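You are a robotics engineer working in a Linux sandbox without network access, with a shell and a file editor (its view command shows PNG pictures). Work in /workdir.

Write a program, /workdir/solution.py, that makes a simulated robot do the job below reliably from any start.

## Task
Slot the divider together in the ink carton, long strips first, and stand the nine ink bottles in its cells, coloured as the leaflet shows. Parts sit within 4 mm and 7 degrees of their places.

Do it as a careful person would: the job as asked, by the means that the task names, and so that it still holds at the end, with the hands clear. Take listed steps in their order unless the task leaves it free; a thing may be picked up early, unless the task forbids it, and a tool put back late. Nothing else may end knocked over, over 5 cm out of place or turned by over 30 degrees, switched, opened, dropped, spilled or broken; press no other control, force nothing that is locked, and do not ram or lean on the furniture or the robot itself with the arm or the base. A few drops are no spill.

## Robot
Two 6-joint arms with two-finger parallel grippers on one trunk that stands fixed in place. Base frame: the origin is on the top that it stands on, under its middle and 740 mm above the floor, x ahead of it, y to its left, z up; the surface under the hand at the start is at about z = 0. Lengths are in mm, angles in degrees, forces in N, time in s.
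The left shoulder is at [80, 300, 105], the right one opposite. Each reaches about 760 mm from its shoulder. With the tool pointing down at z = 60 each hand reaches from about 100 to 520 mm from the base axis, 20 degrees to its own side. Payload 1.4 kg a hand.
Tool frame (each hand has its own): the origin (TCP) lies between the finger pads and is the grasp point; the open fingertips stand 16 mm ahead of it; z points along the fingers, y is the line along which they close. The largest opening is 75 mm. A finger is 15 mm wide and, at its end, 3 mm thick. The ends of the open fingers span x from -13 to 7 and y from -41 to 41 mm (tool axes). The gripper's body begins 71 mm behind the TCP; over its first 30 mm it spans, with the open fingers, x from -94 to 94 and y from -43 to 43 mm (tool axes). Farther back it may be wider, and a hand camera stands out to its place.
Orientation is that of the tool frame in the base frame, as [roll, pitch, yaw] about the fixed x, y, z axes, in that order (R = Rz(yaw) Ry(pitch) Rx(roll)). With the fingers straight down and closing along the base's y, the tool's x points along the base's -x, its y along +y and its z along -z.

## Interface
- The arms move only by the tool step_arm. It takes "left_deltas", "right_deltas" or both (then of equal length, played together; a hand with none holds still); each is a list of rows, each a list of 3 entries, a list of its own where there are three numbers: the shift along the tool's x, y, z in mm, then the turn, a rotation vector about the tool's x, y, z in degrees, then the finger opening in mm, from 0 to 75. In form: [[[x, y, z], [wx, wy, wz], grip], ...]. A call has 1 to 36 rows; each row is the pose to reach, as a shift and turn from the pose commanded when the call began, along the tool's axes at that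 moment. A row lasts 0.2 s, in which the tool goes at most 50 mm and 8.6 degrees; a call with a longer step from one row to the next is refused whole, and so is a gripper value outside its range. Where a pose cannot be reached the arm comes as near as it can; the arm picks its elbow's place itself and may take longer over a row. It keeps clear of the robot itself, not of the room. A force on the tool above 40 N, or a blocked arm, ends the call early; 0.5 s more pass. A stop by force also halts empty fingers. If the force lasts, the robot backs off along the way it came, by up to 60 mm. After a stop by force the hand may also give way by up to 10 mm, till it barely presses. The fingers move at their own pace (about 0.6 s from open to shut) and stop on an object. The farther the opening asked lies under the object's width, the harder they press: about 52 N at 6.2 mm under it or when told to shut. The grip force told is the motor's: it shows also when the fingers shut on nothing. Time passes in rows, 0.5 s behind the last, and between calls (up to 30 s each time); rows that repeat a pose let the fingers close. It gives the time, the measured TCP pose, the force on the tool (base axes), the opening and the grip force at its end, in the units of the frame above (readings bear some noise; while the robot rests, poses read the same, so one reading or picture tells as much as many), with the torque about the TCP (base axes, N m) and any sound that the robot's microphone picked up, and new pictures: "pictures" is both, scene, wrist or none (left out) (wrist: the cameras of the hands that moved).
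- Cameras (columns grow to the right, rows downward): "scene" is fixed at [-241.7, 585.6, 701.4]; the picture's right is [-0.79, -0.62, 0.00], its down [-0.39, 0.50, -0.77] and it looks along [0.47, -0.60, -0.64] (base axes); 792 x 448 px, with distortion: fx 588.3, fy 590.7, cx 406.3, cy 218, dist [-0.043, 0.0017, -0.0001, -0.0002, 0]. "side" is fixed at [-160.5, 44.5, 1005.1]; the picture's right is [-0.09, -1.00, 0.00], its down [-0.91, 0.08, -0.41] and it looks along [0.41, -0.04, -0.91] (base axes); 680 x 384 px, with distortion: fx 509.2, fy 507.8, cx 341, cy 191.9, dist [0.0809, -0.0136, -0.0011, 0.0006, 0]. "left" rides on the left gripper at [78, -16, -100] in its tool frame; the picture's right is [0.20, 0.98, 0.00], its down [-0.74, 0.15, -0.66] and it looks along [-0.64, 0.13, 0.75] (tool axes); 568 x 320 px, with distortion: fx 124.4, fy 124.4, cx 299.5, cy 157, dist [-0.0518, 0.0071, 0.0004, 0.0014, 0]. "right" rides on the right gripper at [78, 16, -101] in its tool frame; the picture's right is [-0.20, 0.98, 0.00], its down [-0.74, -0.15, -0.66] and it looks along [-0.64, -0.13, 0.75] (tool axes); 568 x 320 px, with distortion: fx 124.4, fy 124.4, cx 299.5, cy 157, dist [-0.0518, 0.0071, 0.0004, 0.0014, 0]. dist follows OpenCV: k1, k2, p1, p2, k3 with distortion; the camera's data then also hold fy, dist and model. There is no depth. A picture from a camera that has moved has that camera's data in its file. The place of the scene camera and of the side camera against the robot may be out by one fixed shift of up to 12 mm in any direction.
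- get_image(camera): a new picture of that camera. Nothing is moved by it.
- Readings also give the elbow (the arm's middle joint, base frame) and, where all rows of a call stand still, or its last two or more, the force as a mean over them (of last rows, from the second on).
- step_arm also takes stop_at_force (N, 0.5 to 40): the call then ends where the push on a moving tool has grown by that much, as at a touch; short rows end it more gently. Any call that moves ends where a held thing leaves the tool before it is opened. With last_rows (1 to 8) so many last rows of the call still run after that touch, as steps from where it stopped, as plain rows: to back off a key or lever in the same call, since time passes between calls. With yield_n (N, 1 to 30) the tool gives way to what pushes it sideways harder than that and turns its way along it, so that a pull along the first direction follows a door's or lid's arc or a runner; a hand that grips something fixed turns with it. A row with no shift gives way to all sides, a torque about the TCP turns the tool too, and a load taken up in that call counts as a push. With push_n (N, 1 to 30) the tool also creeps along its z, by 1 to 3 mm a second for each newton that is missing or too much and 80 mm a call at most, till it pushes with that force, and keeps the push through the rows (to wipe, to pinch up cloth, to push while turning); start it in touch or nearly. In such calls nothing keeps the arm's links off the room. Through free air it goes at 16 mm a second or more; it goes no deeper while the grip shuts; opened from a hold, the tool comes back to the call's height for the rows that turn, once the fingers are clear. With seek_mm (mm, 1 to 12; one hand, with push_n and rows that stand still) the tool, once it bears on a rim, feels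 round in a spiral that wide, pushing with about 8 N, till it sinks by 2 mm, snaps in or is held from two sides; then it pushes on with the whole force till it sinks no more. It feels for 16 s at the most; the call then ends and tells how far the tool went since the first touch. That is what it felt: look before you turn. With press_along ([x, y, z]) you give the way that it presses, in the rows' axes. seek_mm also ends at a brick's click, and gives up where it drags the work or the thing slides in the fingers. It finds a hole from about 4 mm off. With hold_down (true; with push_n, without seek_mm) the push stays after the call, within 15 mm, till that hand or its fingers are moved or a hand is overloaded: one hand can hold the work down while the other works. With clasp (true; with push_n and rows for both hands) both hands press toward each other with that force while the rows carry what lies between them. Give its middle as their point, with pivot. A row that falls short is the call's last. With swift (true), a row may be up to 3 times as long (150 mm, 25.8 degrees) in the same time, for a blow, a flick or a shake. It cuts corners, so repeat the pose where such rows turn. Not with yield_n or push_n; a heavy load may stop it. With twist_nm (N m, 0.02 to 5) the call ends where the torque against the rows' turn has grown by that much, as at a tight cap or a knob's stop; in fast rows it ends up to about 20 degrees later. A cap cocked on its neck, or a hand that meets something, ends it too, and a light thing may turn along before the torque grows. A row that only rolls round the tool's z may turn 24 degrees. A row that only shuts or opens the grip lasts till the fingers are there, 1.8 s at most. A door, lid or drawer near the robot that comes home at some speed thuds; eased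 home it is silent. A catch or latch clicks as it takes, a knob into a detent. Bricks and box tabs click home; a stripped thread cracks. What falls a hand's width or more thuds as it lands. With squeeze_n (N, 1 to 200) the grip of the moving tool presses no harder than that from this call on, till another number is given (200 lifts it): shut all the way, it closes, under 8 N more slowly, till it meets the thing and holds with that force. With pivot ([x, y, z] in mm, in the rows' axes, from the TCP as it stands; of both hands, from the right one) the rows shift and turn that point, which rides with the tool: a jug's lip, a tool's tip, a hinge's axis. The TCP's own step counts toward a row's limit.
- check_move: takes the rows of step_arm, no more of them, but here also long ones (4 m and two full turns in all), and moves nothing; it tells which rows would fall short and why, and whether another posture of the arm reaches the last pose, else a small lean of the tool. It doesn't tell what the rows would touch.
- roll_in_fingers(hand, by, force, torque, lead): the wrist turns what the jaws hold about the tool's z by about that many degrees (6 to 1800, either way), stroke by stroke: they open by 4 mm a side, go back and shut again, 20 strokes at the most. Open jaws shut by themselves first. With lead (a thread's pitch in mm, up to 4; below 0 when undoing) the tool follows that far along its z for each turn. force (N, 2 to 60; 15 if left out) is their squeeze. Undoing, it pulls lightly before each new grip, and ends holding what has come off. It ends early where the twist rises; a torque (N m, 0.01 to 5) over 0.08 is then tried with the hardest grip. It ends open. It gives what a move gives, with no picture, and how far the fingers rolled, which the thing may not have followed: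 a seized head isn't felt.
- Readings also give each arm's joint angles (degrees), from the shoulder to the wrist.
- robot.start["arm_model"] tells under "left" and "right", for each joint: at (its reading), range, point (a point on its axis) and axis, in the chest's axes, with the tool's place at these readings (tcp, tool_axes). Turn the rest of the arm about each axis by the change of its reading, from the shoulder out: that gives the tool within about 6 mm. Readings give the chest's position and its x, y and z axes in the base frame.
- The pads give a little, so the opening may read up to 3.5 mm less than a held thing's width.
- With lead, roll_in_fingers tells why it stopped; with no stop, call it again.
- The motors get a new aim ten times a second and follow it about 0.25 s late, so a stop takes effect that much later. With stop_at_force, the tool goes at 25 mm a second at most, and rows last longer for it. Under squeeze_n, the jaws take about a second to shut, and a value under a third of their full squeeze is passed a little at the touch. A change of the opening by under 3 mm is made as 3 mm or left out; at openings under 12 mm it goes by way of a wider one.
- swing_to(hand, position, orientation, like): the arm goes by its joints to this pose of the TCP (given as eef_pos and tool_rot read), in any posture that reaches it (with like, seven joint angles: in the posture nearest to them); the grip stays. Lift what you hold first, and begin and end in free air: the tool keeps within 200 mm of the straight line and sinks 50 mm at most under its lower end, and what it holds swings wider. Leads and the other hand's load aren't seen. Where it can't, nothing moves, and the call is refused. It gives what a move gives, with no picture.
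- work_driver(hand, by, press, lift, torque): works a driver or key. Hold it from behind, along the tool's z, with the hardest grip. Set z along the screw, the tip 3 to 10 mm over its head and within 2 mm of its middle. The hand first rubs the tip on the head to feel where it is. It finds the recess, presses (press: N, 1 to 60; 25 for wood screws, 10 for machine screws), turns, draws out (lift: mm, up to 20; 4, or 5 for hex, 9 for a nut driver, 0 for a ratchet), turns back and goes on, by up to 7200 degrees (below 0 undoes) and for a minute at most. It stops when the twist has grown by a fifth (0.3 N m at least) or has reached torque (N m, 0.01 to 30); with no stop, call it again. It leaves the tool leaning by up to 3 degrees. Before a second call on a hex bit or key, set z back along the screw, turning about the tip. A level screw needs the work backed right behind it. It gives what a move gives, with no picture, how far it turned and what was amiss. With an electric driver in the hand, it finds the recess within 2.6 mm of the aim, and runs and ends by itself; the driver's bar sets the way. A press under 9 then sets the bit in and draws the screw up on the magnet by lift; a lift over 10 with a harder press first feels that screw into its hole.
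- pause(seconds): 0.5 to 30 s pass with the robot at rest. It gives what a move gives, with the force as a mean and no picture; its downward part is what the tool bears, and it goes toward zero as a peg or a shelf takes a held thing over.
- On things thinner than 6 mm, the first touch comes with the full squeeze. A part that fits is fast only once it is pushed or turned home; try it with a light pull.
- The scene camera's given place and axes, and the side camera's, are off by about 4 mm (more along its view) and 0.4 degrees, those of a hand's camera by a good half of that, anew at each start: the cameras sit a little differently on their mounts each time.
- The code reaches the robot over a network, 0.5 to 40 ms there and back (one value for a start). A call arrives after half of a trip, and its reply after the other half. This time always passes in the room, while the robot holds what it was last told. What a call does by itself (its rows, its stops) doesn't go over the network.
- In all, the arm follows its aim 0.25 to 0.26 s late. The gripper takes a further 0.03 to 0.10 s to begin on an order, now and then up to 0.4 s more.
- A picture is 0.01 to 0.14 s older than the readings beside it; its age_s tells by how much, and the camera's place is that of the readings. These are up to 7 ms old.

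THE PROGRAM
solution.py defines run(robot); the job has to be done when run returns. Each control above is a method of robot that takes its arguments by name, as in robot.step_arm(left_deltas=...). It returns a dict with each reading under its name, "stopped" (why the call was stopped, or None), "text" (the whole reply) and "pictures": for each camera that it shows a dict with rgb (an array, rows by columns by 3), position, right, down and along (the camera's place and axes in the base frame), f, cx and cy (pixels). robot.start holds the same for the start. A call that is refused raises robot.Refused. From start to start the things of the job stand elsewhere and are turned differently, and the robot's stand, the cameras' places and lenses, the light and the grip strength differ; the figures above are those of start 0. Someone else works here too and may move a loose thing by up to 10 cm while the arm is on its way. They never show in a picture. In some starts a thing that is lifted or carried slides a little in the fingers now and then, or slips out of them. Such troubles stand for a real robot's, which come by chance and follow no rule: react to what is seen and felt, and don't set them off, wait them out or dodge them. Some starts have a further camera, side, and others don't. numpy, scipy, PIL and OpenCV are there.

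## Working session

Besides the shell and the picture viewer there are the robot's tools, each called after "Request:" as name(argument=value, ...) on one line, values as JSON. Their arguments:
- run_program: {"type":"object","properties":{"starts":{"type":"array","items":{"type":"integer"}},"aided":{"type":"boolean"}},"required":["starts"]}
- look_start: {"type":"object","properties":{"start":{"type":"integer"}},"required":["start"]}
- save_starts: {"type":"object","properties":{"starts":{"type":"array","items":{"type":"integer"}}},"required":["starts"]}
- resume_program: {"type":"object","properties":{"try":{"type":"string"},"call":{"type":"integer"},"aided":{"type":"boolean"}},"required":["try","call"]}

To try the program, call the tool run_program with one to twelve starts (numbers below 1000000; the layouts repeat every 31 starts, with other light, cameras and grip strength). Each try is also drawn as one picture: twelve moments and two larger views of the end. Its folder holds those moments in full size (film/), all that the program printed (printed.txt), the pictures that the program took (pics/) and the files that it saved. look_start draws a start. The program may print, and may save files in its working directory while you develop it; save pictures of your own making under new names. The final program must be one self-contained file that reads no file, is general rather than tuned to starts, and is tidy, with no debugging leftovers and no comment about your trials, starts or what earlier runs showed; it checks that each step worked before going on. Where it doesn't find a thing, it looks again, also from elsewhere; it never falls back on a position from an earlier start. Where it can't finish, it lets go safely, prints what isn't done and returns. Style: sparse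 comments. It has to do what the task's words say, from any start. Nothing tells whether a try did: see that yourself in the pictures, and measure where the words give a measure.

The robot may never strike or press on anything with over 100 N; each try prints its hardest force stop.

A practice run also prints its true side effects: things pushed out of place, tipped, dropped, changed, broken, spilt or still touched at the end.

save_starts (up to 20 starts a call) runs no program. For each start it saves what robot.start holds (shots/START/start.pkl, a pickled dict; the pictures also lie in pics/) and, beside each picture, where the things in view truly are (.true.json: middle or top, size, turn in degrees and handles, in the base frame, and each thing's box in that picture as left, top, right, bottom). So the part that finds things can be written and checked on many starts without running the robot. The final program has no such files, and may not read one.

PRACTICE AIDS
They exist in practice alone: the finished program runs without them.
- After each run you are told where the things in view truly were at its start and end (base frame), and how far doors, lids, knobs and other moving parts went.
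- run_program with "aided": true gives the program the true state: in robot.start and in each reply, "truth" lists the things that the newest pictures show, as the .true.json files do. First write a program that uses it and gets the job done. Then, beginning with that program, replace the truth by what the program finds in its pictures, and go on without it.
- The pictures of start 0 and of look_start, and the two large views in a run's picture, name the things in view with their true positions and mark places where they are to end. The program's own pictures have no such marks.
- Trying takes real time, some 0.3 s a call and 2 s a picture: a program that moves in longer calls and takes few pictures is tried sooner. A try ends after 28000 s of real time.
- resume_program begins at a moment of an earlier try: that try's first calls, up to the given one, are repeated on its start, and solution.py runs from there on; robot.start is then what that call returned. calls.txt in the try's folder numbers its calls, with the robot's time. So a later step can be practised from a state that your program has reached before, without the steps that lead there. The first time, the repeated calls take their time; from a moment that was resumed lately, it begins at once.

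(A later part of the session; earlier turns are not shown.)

View /tmp/m.png

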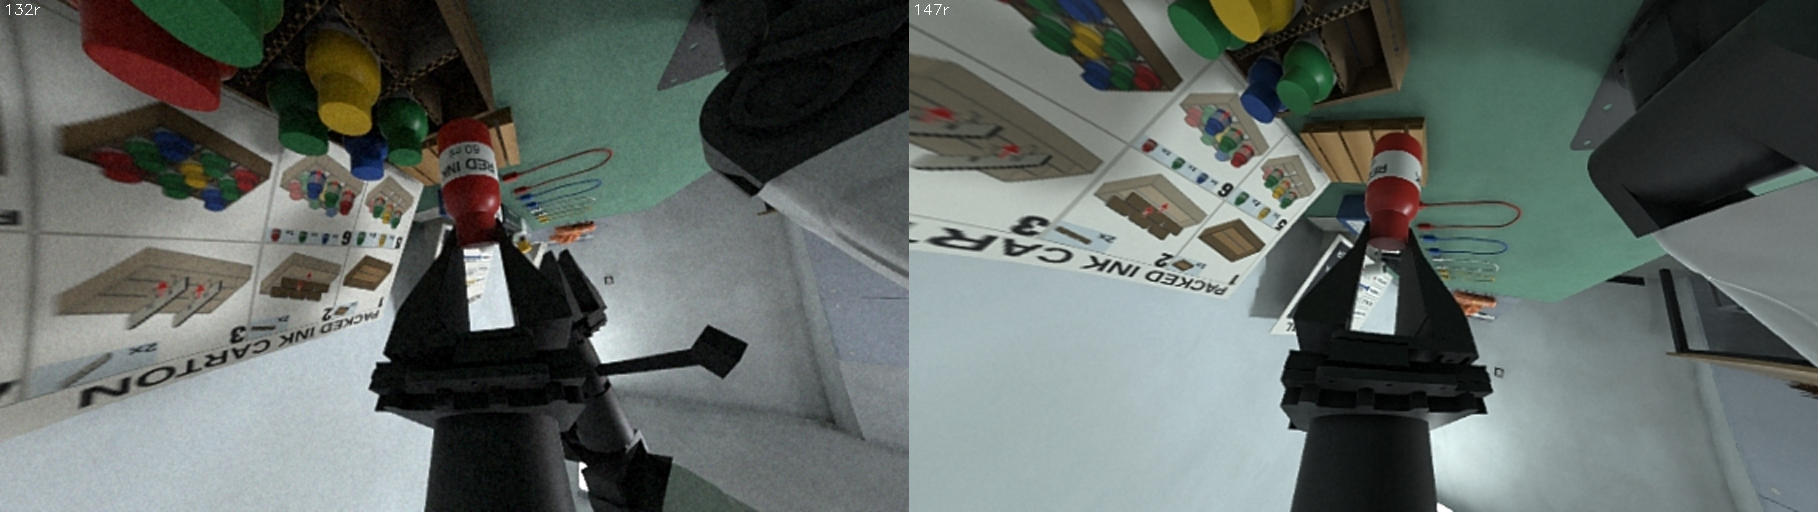

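```bash
cd /workdir/dev; cat src/06_scene.py
```

```text
# ---------------------------------------------------------------- what stands where

BOTTLES = {ink: BottleModel(ink) for ink in INKS}
BOTTLE_BULK = [hull(np.vstack([ring(21.5, 0, 8), ring(21.5, 50, 8), ring(15.2, 61, 8)])),
               hull(np.vstack([ring(15.2, 0, 8), ring(15.2, BOTTLE_HEIGHT, 8)]))]
TABLE = box((-900, -1500, -100), (1500, 1500, 0))
POLE = [hull(np.vstack([ring(55, 0, 8), ring(55, 85, 8)])), hull(np.vstack([ring(38, 0, 8), ring(32, 900, 8)]))]
# How a bottle may come to rest on or against the carton and the stand: its middle's height, and its slope in degrees.
ATTITUDES = {"carton": [(66, 0), (63, 27), (63, -27), (63, 55), (57, -50), (44, 90), (44, -90), (87, 90),
                        (40, 40), (40, -40)],
             "stand": [(42, 0), (61, 90), (30, 22), (30, -22)]}
LEAFLET_BULK = [hull(np.vstack([on_sheet([-215, 215], [0, 300]), on_sheet([-215, 215], 0) + 140 * EX]))]


class Thing:
    """Something that stands on the table; value holds its x, y and yaw.

    doubt is how far off these may be when it is first seen, and jitter how far they may creep between looks.
    """

    doubt, jitter = np.array([60, 60, 15 * DEG]), np.array([1, 1, 0.5 * DEG])

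    def __init__(self, name, model, value):
        self.name, self.model, self.value = name, model, np.array(value, float)
        self.contents, self.awaited = [], []
        self.votes, self.score, self.lost = 0, 0.0, False

    @property
    def frame(self):
        return self.frame_at(self.value)

    @property
    def round(self):
        return self.name in INKS

    def frame_at(self, value):
        return on_table(*value)

    def bulk(self):
        return placed(BOTTLE_BULK if self.name in INKS else self.model.solids + self.contents, self.frame)

    def seek(self, view, reach, swing, step=6.0):
        """The value near its own that the picture suits best, and how well."""
        attitude = self.frame_at(np.r_[0, 0, 0, self.value[3:]])

        def sample(eye):
            groups = swatches(self.model, apply(inverse(attitude), eye))
            return {hue: apply(attitude, points) for hue, points in groups.items()}

        place, score = search(view, sample, self.value[:3], reach, 0 if self.round else swing, step)
        return np.r_[place, self.value[3:]], score


class Fallen(Thing):
    """A bottle that has fallen; value holds its middle's x and y, its cap's heading, its height and its slope."""

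    round, jitter = False, np.array([1.5, 1.5, DEG, 0.2, 0.2 * DEG])

    def __init__(self, ink, place, heading=0.0, height=BOTTLE_RADIUS, slope=0.0):
        super().__init__(ink, BOTTLES[ink], [*place, heading, height, slope])
        self.doubt = np.r_[Thing.doubt, (0.5, 0.5 * DEG) if height == BOTTLE_RADIUS else (10, 12 * DEG)]

    def frame_at(self, value):
        x, y, heading, height, slope = value
        return on_table(x, y, heading) @ pose(height * EZ, (np.pi / 2 - slope) * EY) @ pose(-BOTTLE_HEIGHT / 2 * EZ)


def standing(ink, place):
    return Thing(ink, BOTTLES[ink], [*place, 0])


class FixedCamera:
    """value holds the shift and turn of its true place from the given one."""

    def __init__(self, name, picture):
        self.name, self.given, self.value = name, View(picture).frame, np.zeros(6)


def nearest(things, place, reach):
    distances = {thing: np.linalg.norm(thing.value[:2] - place) for thing in things}
    return min((thing for thing in things if distances[thing] < reach), key=distances.get, default=None)


class Scene:
    """One Kalman filter over the things' places, the arms' joint errors and the fixed cameras' errors."""

    def __init__(self, robot):
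        self.robot, self.rows, self.spread = robot, {}, np.zeros((0, 0))
        self.arms = [Arm(robot, name) for name in ("left", "right")]
        self.cameras = [FixedCamera(name, picture) for name, picture in robot.start["pictures"].items()
                        if name not in ("left", "right")]
        for arm, other in (self.arms, self.arms[::-1]):
            arm.keep_clear = robot_bulk(arm, other)
            self.add(arm, np.radians([1.5, 2, 2, 2, 2, 1.5]))
        for camera in self.cameras:
            self.add(camera, [7.0] * 3 + [0.4 * DEG] * 3)
        self.pictured = {arm: arm.joints for arm in self.arms}
        self.mounts = {arm: [] for arm in self.arms}
        self.things, self.carton, self.stand, self.views, self.upset = [], None, None, [], False
        self.leaflet, self.leaflet_score, self.charts = None, 0.0, Counter()

    @property
    def bottles(self):
        return [thing for thing in self.things if thing.name in INKS]

    @property
    def chart_known(self):
        return max(self.charts.values(), default=0) > 1

    def add(self, member, sigmas):
        self.rows[member] = len(self.spread) + np.arange(len(sigmas))
        self.spread = np.pad(self.spread, (0, len(sigmas)))
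        self.loosen(member, sigmas)

    def loosen(self, member, sigmas):
        self.spread[self.rows[member], self.rows[member]] += np.square(sigmas)

    def look(self, eye):
        reply = self.robot.get_image(camera=eye.name)
        view = View(reply["pictures"][eye.name])
        view.eye, view.hand = eye, []
        view.room = POLE + [solid for arm in self.arms if arm is not eye for solid in arm_bulk(arm, arm.posture)]
        if eye in self.arms:
            eye.opening = reply.get(eye.name + "_grip_width", eye.opening)
            self.reply = reply #DEV
            if eye.opening > 70:
                self.find_fingers(view, eye)
            links = eye.posture - eye.value
            view.place = lambda value: eye.tool(links + value) @ eye.mount
            view.hand = placed(hand_solids(eye.opening), inverse(eye.mount), 2.0)
            view.joints = eye.joints
        else:
            view.place = functools.partial(nudged, eye.given)
        self.prepare(view)
        return view

    def find_fingers(self, view, arm):
        """Sets the camera's place on the hand by where it sees the open fingers."""
        spread = np.diag([3.0] * 3 + [0.001] * 3) ** 2
        found = fit(view, finger_model(75.0), inverse(arm.mount), spread, reaches=(4, 3, 2, 1.5))
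        if found.support > 0.55:
            self.mounts[arm].append(inverse(found.frame)[:3, 3])
            arm.mount[:3, 3] = np.median(self.mounts[arm], 0)

    def prepare(self, view, *subjects):
        """Brings the view's place up to date, and lists what may hide the subjects in it."""
        view.frame = view.place(view.eye.value)
        solids = list(view.room)
        for thing in self.things:
            solids += placed(thing.contents + thing.awaited, thing.frame, 1.5) if thing in subjects else thing.bulk()
        if self.leaflet is not None:
            solids += placed(LEAFLET_BULK, self.leaflet)
        view.in_front = view.hand + placed(solids, inverse(view.frame))

    def fit_thing(self, view, thing, start, spread):
        """The fit, how unlikely it is, and the filter's change and new spread with it."""
        def relative(change):
            return inverse(view.place(view.eye.value + change[:6])) @ thing.frame_at(thing.value + change[6:])

        rows = np.r_[self.rows[view.eye], self.rows[thing]]
        guess = relative(np.zeros(len(rows)))
        slopes = np.stack([between(guess, relative(d)) for d in np.eye(len(rows)) * 1e-4], -1) * 1e4
        pixel = np.linalg.norm(guess[:3, 3]) / view.focal[0]
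        noise = pixel * np.repeat([0.2, (0.7 if thing.name in INKS else 0.15) * DEG], 3)
        expected = slopes @ spread[np.ix_(rows, rows)] @ slopes.T + np.diag(noise ** 2)
        found = fit(view, thing.model, guess, expected, inverse(view.frame) @ thing.frame_at(start))
        prior, away = np.linalg.inv(expected), between(guess, found.frame)
        gain = spread[:, rows] @ slopes.T @ prior
        gained = expected - np.linalg.inv(prior + found.information)
        return found, away @ prior @ away, gain @ away, spread - gain @ gained @ gain.T

    def observe(self, view, thing, start, least):
        """Fits the thing's model to the picture and takes the result in; False if it does not fit."""
        if view.eye in self.arms and view.joints is not self.pictured[view.eye]:
            # The links flex by a share of the joints' travel.
            self.loosen(view.eye, np.hypot(0.05 * DEG, 0.012 * (view.joints - self.pictured[view.eye])))
            self.pictured[view.eye] = view.joints
        self.prepare(view, thing)
        moved = self.spread.copy()
        moved[self.rows[thing], self.rows[thing]] += thing.doubt ** 2
        for spread in (self.spread, moved):
            found, surprise, change, spread = self.fit_thing(view, thing, start, spread)
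            self.last = found, surprise #DEV
            if found.support >= least and found.count >= 12 and surprise < 30:
                self.spread, thing.lost = spread, False
                for member, rows in self.rows.items():
                    member.value = member.value + change[rows]
                self.prepare(view)
                return True
        return False

    def enter(self, view, thing, least):
        """Takes a newly seen thing in, if its model fits."""
        self.add(thing, thing.doubt)
        if not self.observe(view, thing, thing.value, least):
            del self.rows[thing]
            return False
        self.things.append(thing)
        return True

    def forget(self, thing):
        self.things = [other for other in self.things if other is not thing]

    def discover(self, views, name, model, swing, least):
        """Takes the carton or the stand in from the view that shows it best."""
        options = []
        for view in views:
            self.prepare(view)
            for place in blobs(view, "card", 30, 110, 0.3, 3):
                pixel = np.linalg.norm(view.frame[:3, 3] - [*place, 0]) / view.focal[0]
                if pixel < 4.5 and not nearest([thing for thing in (self.carton, self.stand) if thing], place, 100):
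                    thing = Thing(name, model, [*place, 0])
                    thing.value, score = thing.seek(view, 45, swing, 9.0)
                    options.append((score - 0.03 * pixel, view, thing))
        for score, view, thing in sorted(options, key=lambda option: -option[0]):
            if score > 0.56 and self.enter(view, thing, least):
                return thing
        return None

    def locate(self, view, thing, reaches):
        """Looks for a known thing in ever wider rounds about its place, and takes it in if it is there."""
        for reach in reaches:
            self.prepare(view, thing)
            start, score = thing.seek(view, reach, reach / 3 * DEG) if reach else (thing.value, 1.0)
            # Fewer edges will do where a wide search by hue comes back to the same place.
            stays = reach > 100 and score > 0.7 and np.linalg.norm((start - thing.value)[:2]) < 15
            least = (0.55 if thing.name in INKS else 0.62) - 0.17 * stays
            if score > 0.5 and self.observe(view, thing, start, least):
                return True
        return False

    def turn_about(self, view, thing):
        """Tries the thing the other way round, as from afar the stand looks much alike from both ends."""
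        thing.value[2] += np.pi
        found = self.locate(view, thing, (25, 120))
        thing.value[2] -= np.pi * (not found)
        return found

    def spot_leaflet(self, view):
        view.frame, view.in_front = view.place(view.eye.value), []
        place, score = search(view, leaflet_swatches, (480, -80, 0), (170, 480), 10 * DEG, 8.0)
        chart, margin = read_chart(view, on_table(*place))
        margin *= max(Counter(chart).values()) < 7
        if score + 0.15 * margin > max(self.leaflet_score, 0.75):
            self.leaflet, self.leaflet_score = on_table(*place), score + 0.15 * margin
        if score > 0.6 and margin > 0.1:
            self.charts[chart] += margin

    def fallen(self, view, ink, place):
        """The fallen bottle that best explains a patch of ink which shows over this place, if any does."""
        def merit(option):
            spread = np.diag(limits(8, (10, 10, 0.01)) ** 2)
            found = fit(view, option.model, inverse(view.frame) @ option.frame, spread)
            return option.score + 0.25 * found.support + 0.03 * (option.value[3] == BOTTLE_RADIUS)

        eye, options = view.frame[:3, 3], []
        attitudes = [(thing, *each) for thing in (self.carton, self.stand) if self.over(thing, place, 35)
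                     for each in ATTITUDES[thing.name]]
        for thing, height, slope in attitudes + [(None, BOTTLE_RADIUS, 0)]:
            option = Fallen(ink, place + (place - eye[:2]) * (60 - height) / (eye[2] - 60), 0.0, height, slope * DEG)
            option.value, option.score = option.seek(view, 36, np.pi * (abs(slope) < 90))
            middle, leaning = option.value[:2], abs(slope) % 90 and height <= 40
            possible = self.over(thing, middle, 30 if leaning else 8) if thing else True
            possible &= height > 40 or not self.over(self.carton, middle, 0)
            axis = apply(inverse(view.frame) @ option.frame, np.outer([8, 24, 40, 56, 72], EZ))
            if possible and option.score > (0.74 if height > 40 else 0.8) and self.seated(view, ink, axis).mean() < 0.7:
                options.append(option)
        self.last_options = [(o, merit(o)) for o in options] #DEV
        return max(options, key=merit, default=None)

    def seated(self, view, ink, points):
        """Whether the lines of sight to points in the camera's frame meet bottles of this ink in their cells."""
        solids = [solid for thing in self.things for solid in placed(thing.contents, thing.frame, 2.0)
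                  if solid.hue == ink]
        return cast(np.zeros(3), points, placed(solids, inverse(view.frame)))[1] >= 0

    def spot_bottles(self, view):
        """Finds the bottles in view, and drops those that are plainly no longer there."""
        seen = [bottle for bottle in self.bottles if not bottle.round and self.locate(view, bottle, (0,))]
        for ink in INKS:
            self.prepare(view)
            for place in blobs(view, ink, 60, 30, 0.4, 10):
                known = [bottle for bottle in self.bottles if bottle.name == ink]
                self.prepare(view, nearest([bottle for bottle in known if bottle not in seen], place, 80))
                point = apply(inverse(view.frame), [(*place, 60)])
                if view.visible(point * 0.9 if self.upset else point).all() and not self.seated(view, ink, point).any():
                    seen.append(self.spot_bottle(view, ink, place, known, seen))
        for bottle in sorted(self.bottles, key=lambda bottle: bottle.score):
            bottle.votes = min(bottle.votes + 1, 2) if bottle in seen else bottle.votes - 2 * self.absent(view, bottle)
            twins = [other for other in self.bottles if other is not bottle and other.name == bottle.name]
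            if bottle.votes <= 0 or nearest(twins, bottle.value[:2], 25):
                self.forget(bottle)

    def spot_bottle(self, view, ink, place, known, seen):
        found, hidden_by = standing(ink, place), view.in_front
        if not self.over(self.carton, place, 0):
            found.value, found.score = found.seek(view, 36, 0)
        bottle = nearest(known, found.value[:2], 38)
        if bottle and bottle.round and bottle not in seen and found.score > (0.7 if self.upset else 0.55):
            if self.observe(view, bottle, found.value, 0.5):
                bottle.score = max(bottle.score, found.score)
                return bottle
        sharp = np.linalg.norm(view.frame[:3, 3] - [*place, 60]) < 3.2 * view.focal[0]
        if self.upset and sharp and found.score < 0.88:
            view.in_front = hidden_by
            other = self.fallen(view, ink, place)
            if other and other.score > found.score + 0.03:
                found, bottle = other, nearest(known, other.value[:2], 38)
        if bottle in seen and bottle or found.score <= max(0.66, bottle.score if bottle else 0):
            return None
        things = self.things
        self.forget(bottle)
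        if self.enter(view, found, 0.55):
            return found
        self.things = things
        return None

    @staticmethod
    def over(thing, place, margin):
        half = (CARTON if thing and thing.name == "carton" else STAND)[:2] / 2
        return bool(thing) and (abs(apply(inverse(thing.frame), [*place, 0])[:2]) < half + margin).all()

    def absent(self, view, bottle):
        """Whether the view shows the bottle's place well, and none of its ink there."""
        self.prepare(view, bottle)
        points = apply(inverse(view.frame) @ bottle.frame, np.vstack([ring(8, z, 4) for z in (50, 62, 74)]))
        clear = view.visible(points).all() and np.linalg.norm(points[0]) < 3.5 * view.focal[0]
        return clear and view.read(view.match(bottle.name), view.project(points)).mean() < 0.15

    def digest(self, views):
        self.views += views
        if not self.chart_known:
            for view in views:
                self.spot_leaflet(view)
        self.carton = self.carton or self.discover(views, "carton", carton_model(), 90 * DEG, 0.8)
        self.stand = self.stand or self.discover(views, "stand", stand_model(range(4)), 180 * DEG, 0.6)
        for view in views:
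            for thing in filter(None, (self.carton, self.stand)):
                self.locate(view, thing, (120 if thing.lost else 60,))
            self.spot_bottles(view)

    def bare(self):
        """Places on the table, and how far round each the last survey showed it bare."""
        xs, ys = np.arange(-40, 640, 10.0), np.arange(-800, 600, 10.0)
        places, votes = grid(xs, ys), 0.0
        for view in self.views:
            self.prepare(view)
            points = apply(inverse(view.frame), np.c_[places, np.zeros(len(places))])
            votes += view.visible(points) * (view.read(view.match("table"), view.project(points)) - 0.4)
        room = distance_transform_edt(np.pad((votes > 0).reshape(len(xs), len(ys)), 1))[1:-1, 1:-1]
        return places, 10 * room.ravel()

    def spots(self, arm):
        """Bare places in the arm's reach, the roomiest first."""
        places, room = self.bare()
        awkward = abs(np.linalg.norm(places - arm.points[0, :2], axis=1) - 340)
        remote, chosen = np.linalg.norm(places - self.carton.value[:2], axis=1), []
        for k in np.argsort(0.3 * awkward + 0.1 * remote - np.minimum(room, 90)):
            if room[k] > 45 and awkward[k] < 150 and all(np.linalg.norm(places[k] - other) > 70 for other in chosen):
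                chosen.append(places[k])
        return chosen[:10]
```

```bash
cd /workdir/dev; cat wrap.py | head -150; cat see.py; ls ../runs/046_start409
```

```text
"""Development wrapper: logs what the job does."""
import lib,pickle,time,os,traceback
from lib import *
DROP=[None]; CFG={}; T0=time.time(); N=[0]; MOVES=[]; VIEWS=[]; TRUTH=[None]; FITS=[]
F=open('trace.txt','w',buffering=1)
def P(*a): print('%4.0f'%(time.time()-T0),*a,file=F)
class Spy:
    def __init__(s,robot,noside=False):
        s._r=robot; s.start=dict(robot.start); s.Refused=robot.Refused; s.n=0
        if noside: s.start['pictures']={k:v for k,v in robot.start['pictures'].items() if k!='side'}
    def __getattr__(s,k):
        f=getattr(s._r,k)
        def g(**kw):
            if k=='step_arm' and DROP[0] is not None:
                key=[x for x in kw if x.endswith('_deltas')][0]; rows=kw[key]
                if DROP[0]<len(rows)*0.2:
                    i=max(int(DROP[0]/0.2),0); DROP[0]=None
                    rows=[[a,b,50.0 if j>=i else c] for j,(a,b,c) in enumerate(rows[:i+2])]
                    f(**{**kw,key:rows}); r=dict(f(**{key:[[[0,0,0],[0,0,0],0.0]]},pictures='none')); s.n+=2; s.reply=r
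                    r['stopped']='FORCED: the held thing left the tool'; P('   call',s.n,'STOPPED',r['stopped']); return r
                DROP[0]-=len(rows)*0.2+0.5
            r=f(**kw); s.n+=1; s.reply=r
            if r.get('truth'): TRUTH[0]=r['truth']
            if r.get('stopped'): P('   call',s.n,'STOPPED',r['stopped'])
            for line in r['text'].split('\n'):
                if 'sound' in line or 'heard' in line: P('   call',s.n,line)
            return r
        return g
def hook(cls,name,after=None,before=None):
    f=getattr(cls,name)
    def g(self,*a,**k):
        if before: before(self,*a,**k)
        try: r=f(self,*a,**k)
        except Failed as e:
            pass
            raise
        if after: after(self,r,*a,**k)
        return r
    setattr(cls,name,g)
def fmt(v): return ' '.join('%.1f'%x for x in v)
def force(arm):
    r=arm.robot.reply; return np.array(r.get(arm.name+'_wrist_force',[0,0,0]))
def after_follow(arm,r,path,pace,learn=False,**k):
    MOVES.append((arm.name,*arm.log,arm.aim.copy(),arm.joints.copy(),arm.posture,arm.lag.copy(),force(arm),pace))
    e=between(arm.tool(arm.log[1]),arm.frame); R=arm.frame[:3,:3]
    P('      go#%d rows %d err %s | %s F %s'%(arm.robot.n,arm.log[4],fmt(R@e[:3]),fmt(np.degrees(arm.posture-arm.log[1])),fmt(force(arm))))
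hook(Arm,'follow',after_follow)
hook(Arm,'steer',lambda s,r,goal,carried,tol,**k:P('    steer %.1f'%r,fmt(show6(between(goal,s.frame@carried)))))
hook(Arm,'set_grip',lambda s,r,*a,**k:P('    grip',a,s.opening))
def after_scene_look(sc,view,eye):
    N[0]+=1; view.n=N[0]; VIEWS.append((view.n,view.eye.name,cv2.imencode('.png',view.rgb.astype(np.uint8))[1].tobytes(),view.focal,view.centre,view.dist,view.frame.copy(),TRUTH[0]))
hook(Scene,'look',after_scene_look)
def keep(view,tag,model,frame,extra=None):
    FITS.append((view.n,tag,model,frame,list(view.in_front),extra))
def after_look(job,view):
    if job.held and job.tracker is not CFG.get('tracker'):
        CFG['tracker']=job.tracker; DROP[0]=None
        if CFG['rng'].random()<CFG.get('drops' if job.held.width>CARD else 'strip_drops',0) and CFG.get('most',9)>0:
            CFG['most']=CFG.get('most',9)-1; DROP[0]=CFG['rng'].uniform(*CFG.get('when',(1.0,7.0))); P('DROP in %.1f s'%DROP[0])
    if job.held:
        m,c,fr,fro=job.last; d=show6(between(c,job.arm.mount@fr))
        P('  pic %d held %.2f'%(view.n,m),fmt(d),'w',job.arm.opening,'SLID' if abs(d).max()>2.5 or m<0.6 else '')
        front=view.in_front; view.in_front=fro; keep(view,'held',job.held.model,fr,inverse(job.arm.mount)@c); view.in_front=front
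    else: keep(view,'none',Model(),np.eye(4)) if 0 else None
hook(Job,'look',after_look)
def after_locate(job,view,thing,*a,**k):
    r=job.out
    f,s=job.scene.last
    rel=fmt(show6(between(thing.frame,job.arm.frame@job.carried)))
    if TRUTH[0] and thing.name=='carton':
        c=[t for t in TRUTH[0] if t['name']=='ink carton']; o=[t for t in TRUTH[0] if 'divider' in t['name'] or 'bottle' in t['name']]
        if c and o:
            C=on_table(*c[0]['centre'][:2],thing.value[2]+wrapped(c[0]['yaw']*DEG-thing.value[2],np.pi))
            mid=apply(inverse(thing.frame)@job.arm.frame@job.carried,[0,0,39.5*(job.held is not None and job.held.width>CARD)])
            t=min(o,key=lambda t:np.linalg.norm(apply(inverse(C),t['centre'])-mid))
            if job.held: rel+=' | true-est '+fmt(apply(inverse(C),t['centre'])-mid)+' tilt %d'%t['tilt']
            else: rel=' '.join('%s(%s)%d'%(t['name'][0],fmt(apply(inverse(C),t['centre'])),t['tilt']) for t in o if (abs(apply(inverse(C),t['centre']))<90).all() and ('divider' in t['name'] or t['tilt']>2 or t['centre'][2]>44))
    P('  pic %d %s out %.1f sup %.2f n %d surp %.0f at'%(view.n,thing.name,r,f.support,f.count,s),fmt(thing.value*[1,1,1/DEG,1,1/DEG][:len(thing.value)]),'| rel',rel)
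    job.scene.prepare(view,thing); keep(view,thing.name,thing.model,f.frame)
hook(Job,'check',after_locate)
def after_plan(job,p,kind,*a):
    c=inverse(p.carried)
    P('PLAN',kind.name.split()[0],type(p.part.kind).__name__[6:],'call',job.scene.robot.n,p.arm.name,'cost %.1f tilt %.0f x %.0f'%(p.cost,np.degrees(np.arctan2(c[0,2],-c[2,2])),c[0,3]),'pick %.0f place %.0f'%(yaw_of(p.pick.frames[0])/DEG,yaw_of(p.place.frames[0])/DEG),*(['way',p.place.entry.way.round(),'angle %.0f'%(p.place.entry.angle/DEG)] if p.place.entry else ['ASIDE',p.place.holder.value.round(1)]),type(p.part.holder).__name__,p.part.holder.value.round(1))
hook(Job,'choose',after_plan)
hook(Job,'make_room',lambda job,p:p and P('NOTE make room',p.arm.name,'cost %.1f'%p.cost,fmt(job.scene.carton.value),'->',fmt(p.place.holder.value)))
_replan=Job.replan
def replan(job,*a):
    r=_replan(job,*a); P('NOTE replan firm',job.firm,'to',r.holder.name,fmt(r.holder.value)); return r
Job.replan=replan
_firm=Bottle.firm
def firm(k,pinch):
    if CFG.get('loose',0)>0 and type(k) is Bottle and CFG['looks']==1 and CFG['rng'].random()<0.3: CFG['loose']-=1; P('NOTE forced loose'); CFG['is_loose']=True
    CFG['looks']+=1
    return _firm(k,pinch) and not CFG.get('is_loose')
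hook(Job,'grip',lambda *a:CFG.update(looks=0,is_loose=False))
Bottle.firm=firm
lib.NOTE=lambda t:P('NOTE',t)
hook(Strip,'astray',lambda k,r,view,frame:P('CHECK',r is not None,'pic',view.n,'%.2f'%zigzag(view,k.span,frame)[0],'off',r))
def after_shows(k,r,view,frame):
    f=fit(view,SeatedBottleModel(k.ink),frame,np.diag(limits((3,2,4),(1,1,0.01))**2)); P('CHECK',r is not None,'pic',view.n,'%.2f'%f.support,f.count,fmt(between(frame,f.frame)[:3]),'off',r is not None and fmt(r[:2]))
hook(Bottle,'astray',after_shows)
hook(Strip,'leans',lambda k,r,view,frame:P('    leans?',r,'pic',view.n,[np.round(zigzag(view,k.span,frame@pose(y*EY)),2).tolist() for y in (-7,0,7)]))
hook(Job,'centre',before=lambda job,k,seat,off:P('NOTE centre',fmt(off)))
def after_survey(job,r,*a):
    sc=job.scene
    P('SURVEY',sc.carton.value*[1,1,1/DEG],sc.stand.value*[1,1,1/DEG],sc.leaflet[:2,3],[(''.join(c[0] for c in k),round(float(v),1)) for k,v in sc.charts.items()],' '.join('%s%d(%.0f,%.0f%s)%.2f'%(b.name[0],b.votes,*b.value[:2],'' if b.round else ',LYING %.0f'%(b.value[2]/DEG),b.score) for b in sc.bottles))
    if sc.upset:
        T={}
        for v in VIEWS[-len(sc.views):]:
            for t in v[-1] or []:
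                if 'bottle' in t['name'] and (t['tilt']>3 or t['centre'][2]>45): T[(t['name'][0],*np.round(t['centre'][:2],-1))]=t
        P('TRUE fallen',*['%s(%s)t%d'%(t['name'][0],fmt(t['centre']),t['tilt']) for t in T.values()])
hook(Job,'survey',after_survey)
def dump(job,*a,**k):
    import copy
    sc=job.scene
    STATES.append((N[0],sc.robot.n,dict(arms=[(a.value,a.mount.copy(),a.joints,a.play) for a in sc.arms],things=[(t.name,t.value,t.score) for t in sc.things],views=[v.n for v in sc.views],cams=[c.value for c in sc.cameras],leaflet=sc.leaflet,slots=list(job.slots),strips=len(job.strips),bottles=len(sc.carton.contents)//2,arm=job.arm and job.arm.name,drift=job.drift.copy())))
STATES=[]
hook(Job,'choose',before=dump)
hook(Job,'depths',lambda job,r,*a:P('    depths',fmt(r)))
hook(Scene,'fallen',lambda sc,r,view,ink,place:r and P('      fallen? pic',view.n,ink,fmt(r.value*[1,1,1/DEG,1,1/DEG]),'%.2f'%r.score))
hook(Job,'settle',lambda job,r,*a:P('    settled',fmt(r)))
hook(Job,'lower',lambda job,r,*a:P('    lowered to',fmt((job.arm.frame@job.carried)[:3,3])))
_goals=Job.goals
def goals(job,kind,target):
    G=_goals(job,kind,target)
    if CFG.get('drag',0)>0 and len(G)>1 and job.parts(G[2][0]) and not job.held:
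        CFG['drag']-=1; return G[2:3]+G
    return G
Job.goals=goals
def report():
    T=TRUTH[0] and [v[-1] for v in VIEWS if v[-1] and any(t['name']=='ink carton' for t in v[-1])]
    if not T: return
    T=T[-1]; c=[t for t in T if t['name']=='ink carton'][0]; C=on_table(*c['centre'][:2],c['yaw']*DEG); out=[]
    for key,places in (('long',[s[:3,3] for s in STRIP_SEATS[:2]]),('short',[s[:3,3] for s in STRIP_SEATS[2:]]),('bottle',[s[:3,3]+39.5*EZ for s in CELLS])):
        e=[(min(np.linalg.norm(apply(inverse(C),t['centre'])-p) for p in places),t['tilt']) for t in T if key in t['name']]
        if e: out.append('%s %d: %.1f mm %d deg'%(key,len(e),*np.max(e,0)))
    print('worst',' | '.join(out)); P('WORST',*out)
def main(robot,body=None,noside=False,**cfg):
    CFG.update(cfg,rng=np.random.default_rng(int(np.asarray(robot.start['pictures']['scene']['rgb'],int).sum())))
    spy=Spy(robot,noside)
    try: (body or lib.run)(spy)
    except Exception: P(traceback.format_exc()); print(traceback.format_exc().strip().split('\n')[-1][:200])
    finally:
        report()
        pickle.dump(STATES,open('states.pkl','wb')); pickle.dump(MOVES,open('moves.pkl','wb'))
        FITS[:]=[(n,t,(m.__class__.__name__,m.solids[0].hue,getattr(m,'lines',None),[tuple(s) for s in m.solids]),fr,[tuple(s) for s in fs],e) for n,t,m,fr,fs,e in FITS]
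        pickle.dump((VIEWS,FITS),open('views.pkl','wb')); P('END'); print('real time %.0f s, %d pictures, %d MB'%(time.time()-T0,N[0],__import__('resource').getrusage(0).ru_maxrss/1024))
def strips_only(robot,count=4):
    job=Job(robot); scene=job.scene
# see.py run ncols scale crop pic[h]...   (h: only the held model; r: raw)
from lib import *
import pickle,sys,glob
def load_run(run):
    d=sorted(glob.glob('/workdir/runs/'+run+'*'))[0]
    V,FT=pickle.load(open(d+'/views.pkl','rb')); views={}; fits=[]
    for n,name,rgb,focal,centre,dist,frame,truth in V:
        if isinstance(rgb,bytes): rgb=cv2.imdecode(np.frombuffer(rgb,np.uint8),1)
        v=View(dict(rgb=rgb,f=focal[0],fy=focal[1],cx=centre[0]+.5,cy=centre[1]+.5,dist=dist,right=frame[:3,0],down=frame[:3,1],along=frame[:3,2],position=frame[:3,3])); v.truth=truth; v.name=name; views[n]=v
    for n,tag,(cls,hue,lines,solids),fr,front,extra in FT:
        if cls=='BottleModel': m=BOTTLES[hue]
        else: m=Model(); m.lines=lines; m.solids=[Solid(*s) for s in solids]
        fits.append((n,tag,m,fr,[Solid(*s) for s in front],extra))
    return views,fits
if __name__=='__main__':
    views,fits=load_run(sys.argv[1]); ims=[]; crop=tuple(map(int,sys.argv[4].split(',')))
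    for a in sys.argv[5:]:
        n=int(a.rstrip('hrt')); v=views[n]; items=[]
        for k,tag,m,fr,front,e in fits:
            if k==n and a[-1]!='r' and (tag=='held')==(a[-1]=='h'): v.in_front=front; items.append((m,fr))
        ims.append(overlay(v,items,crop,float(sys.argv[3]),a))
    sheet(ims,int(sys.argv[2]))
calls.txt
film
film.png
moves.pkl
pics
printed.txt
solution.py
states.pkl
trace.txt
views.pkl
```

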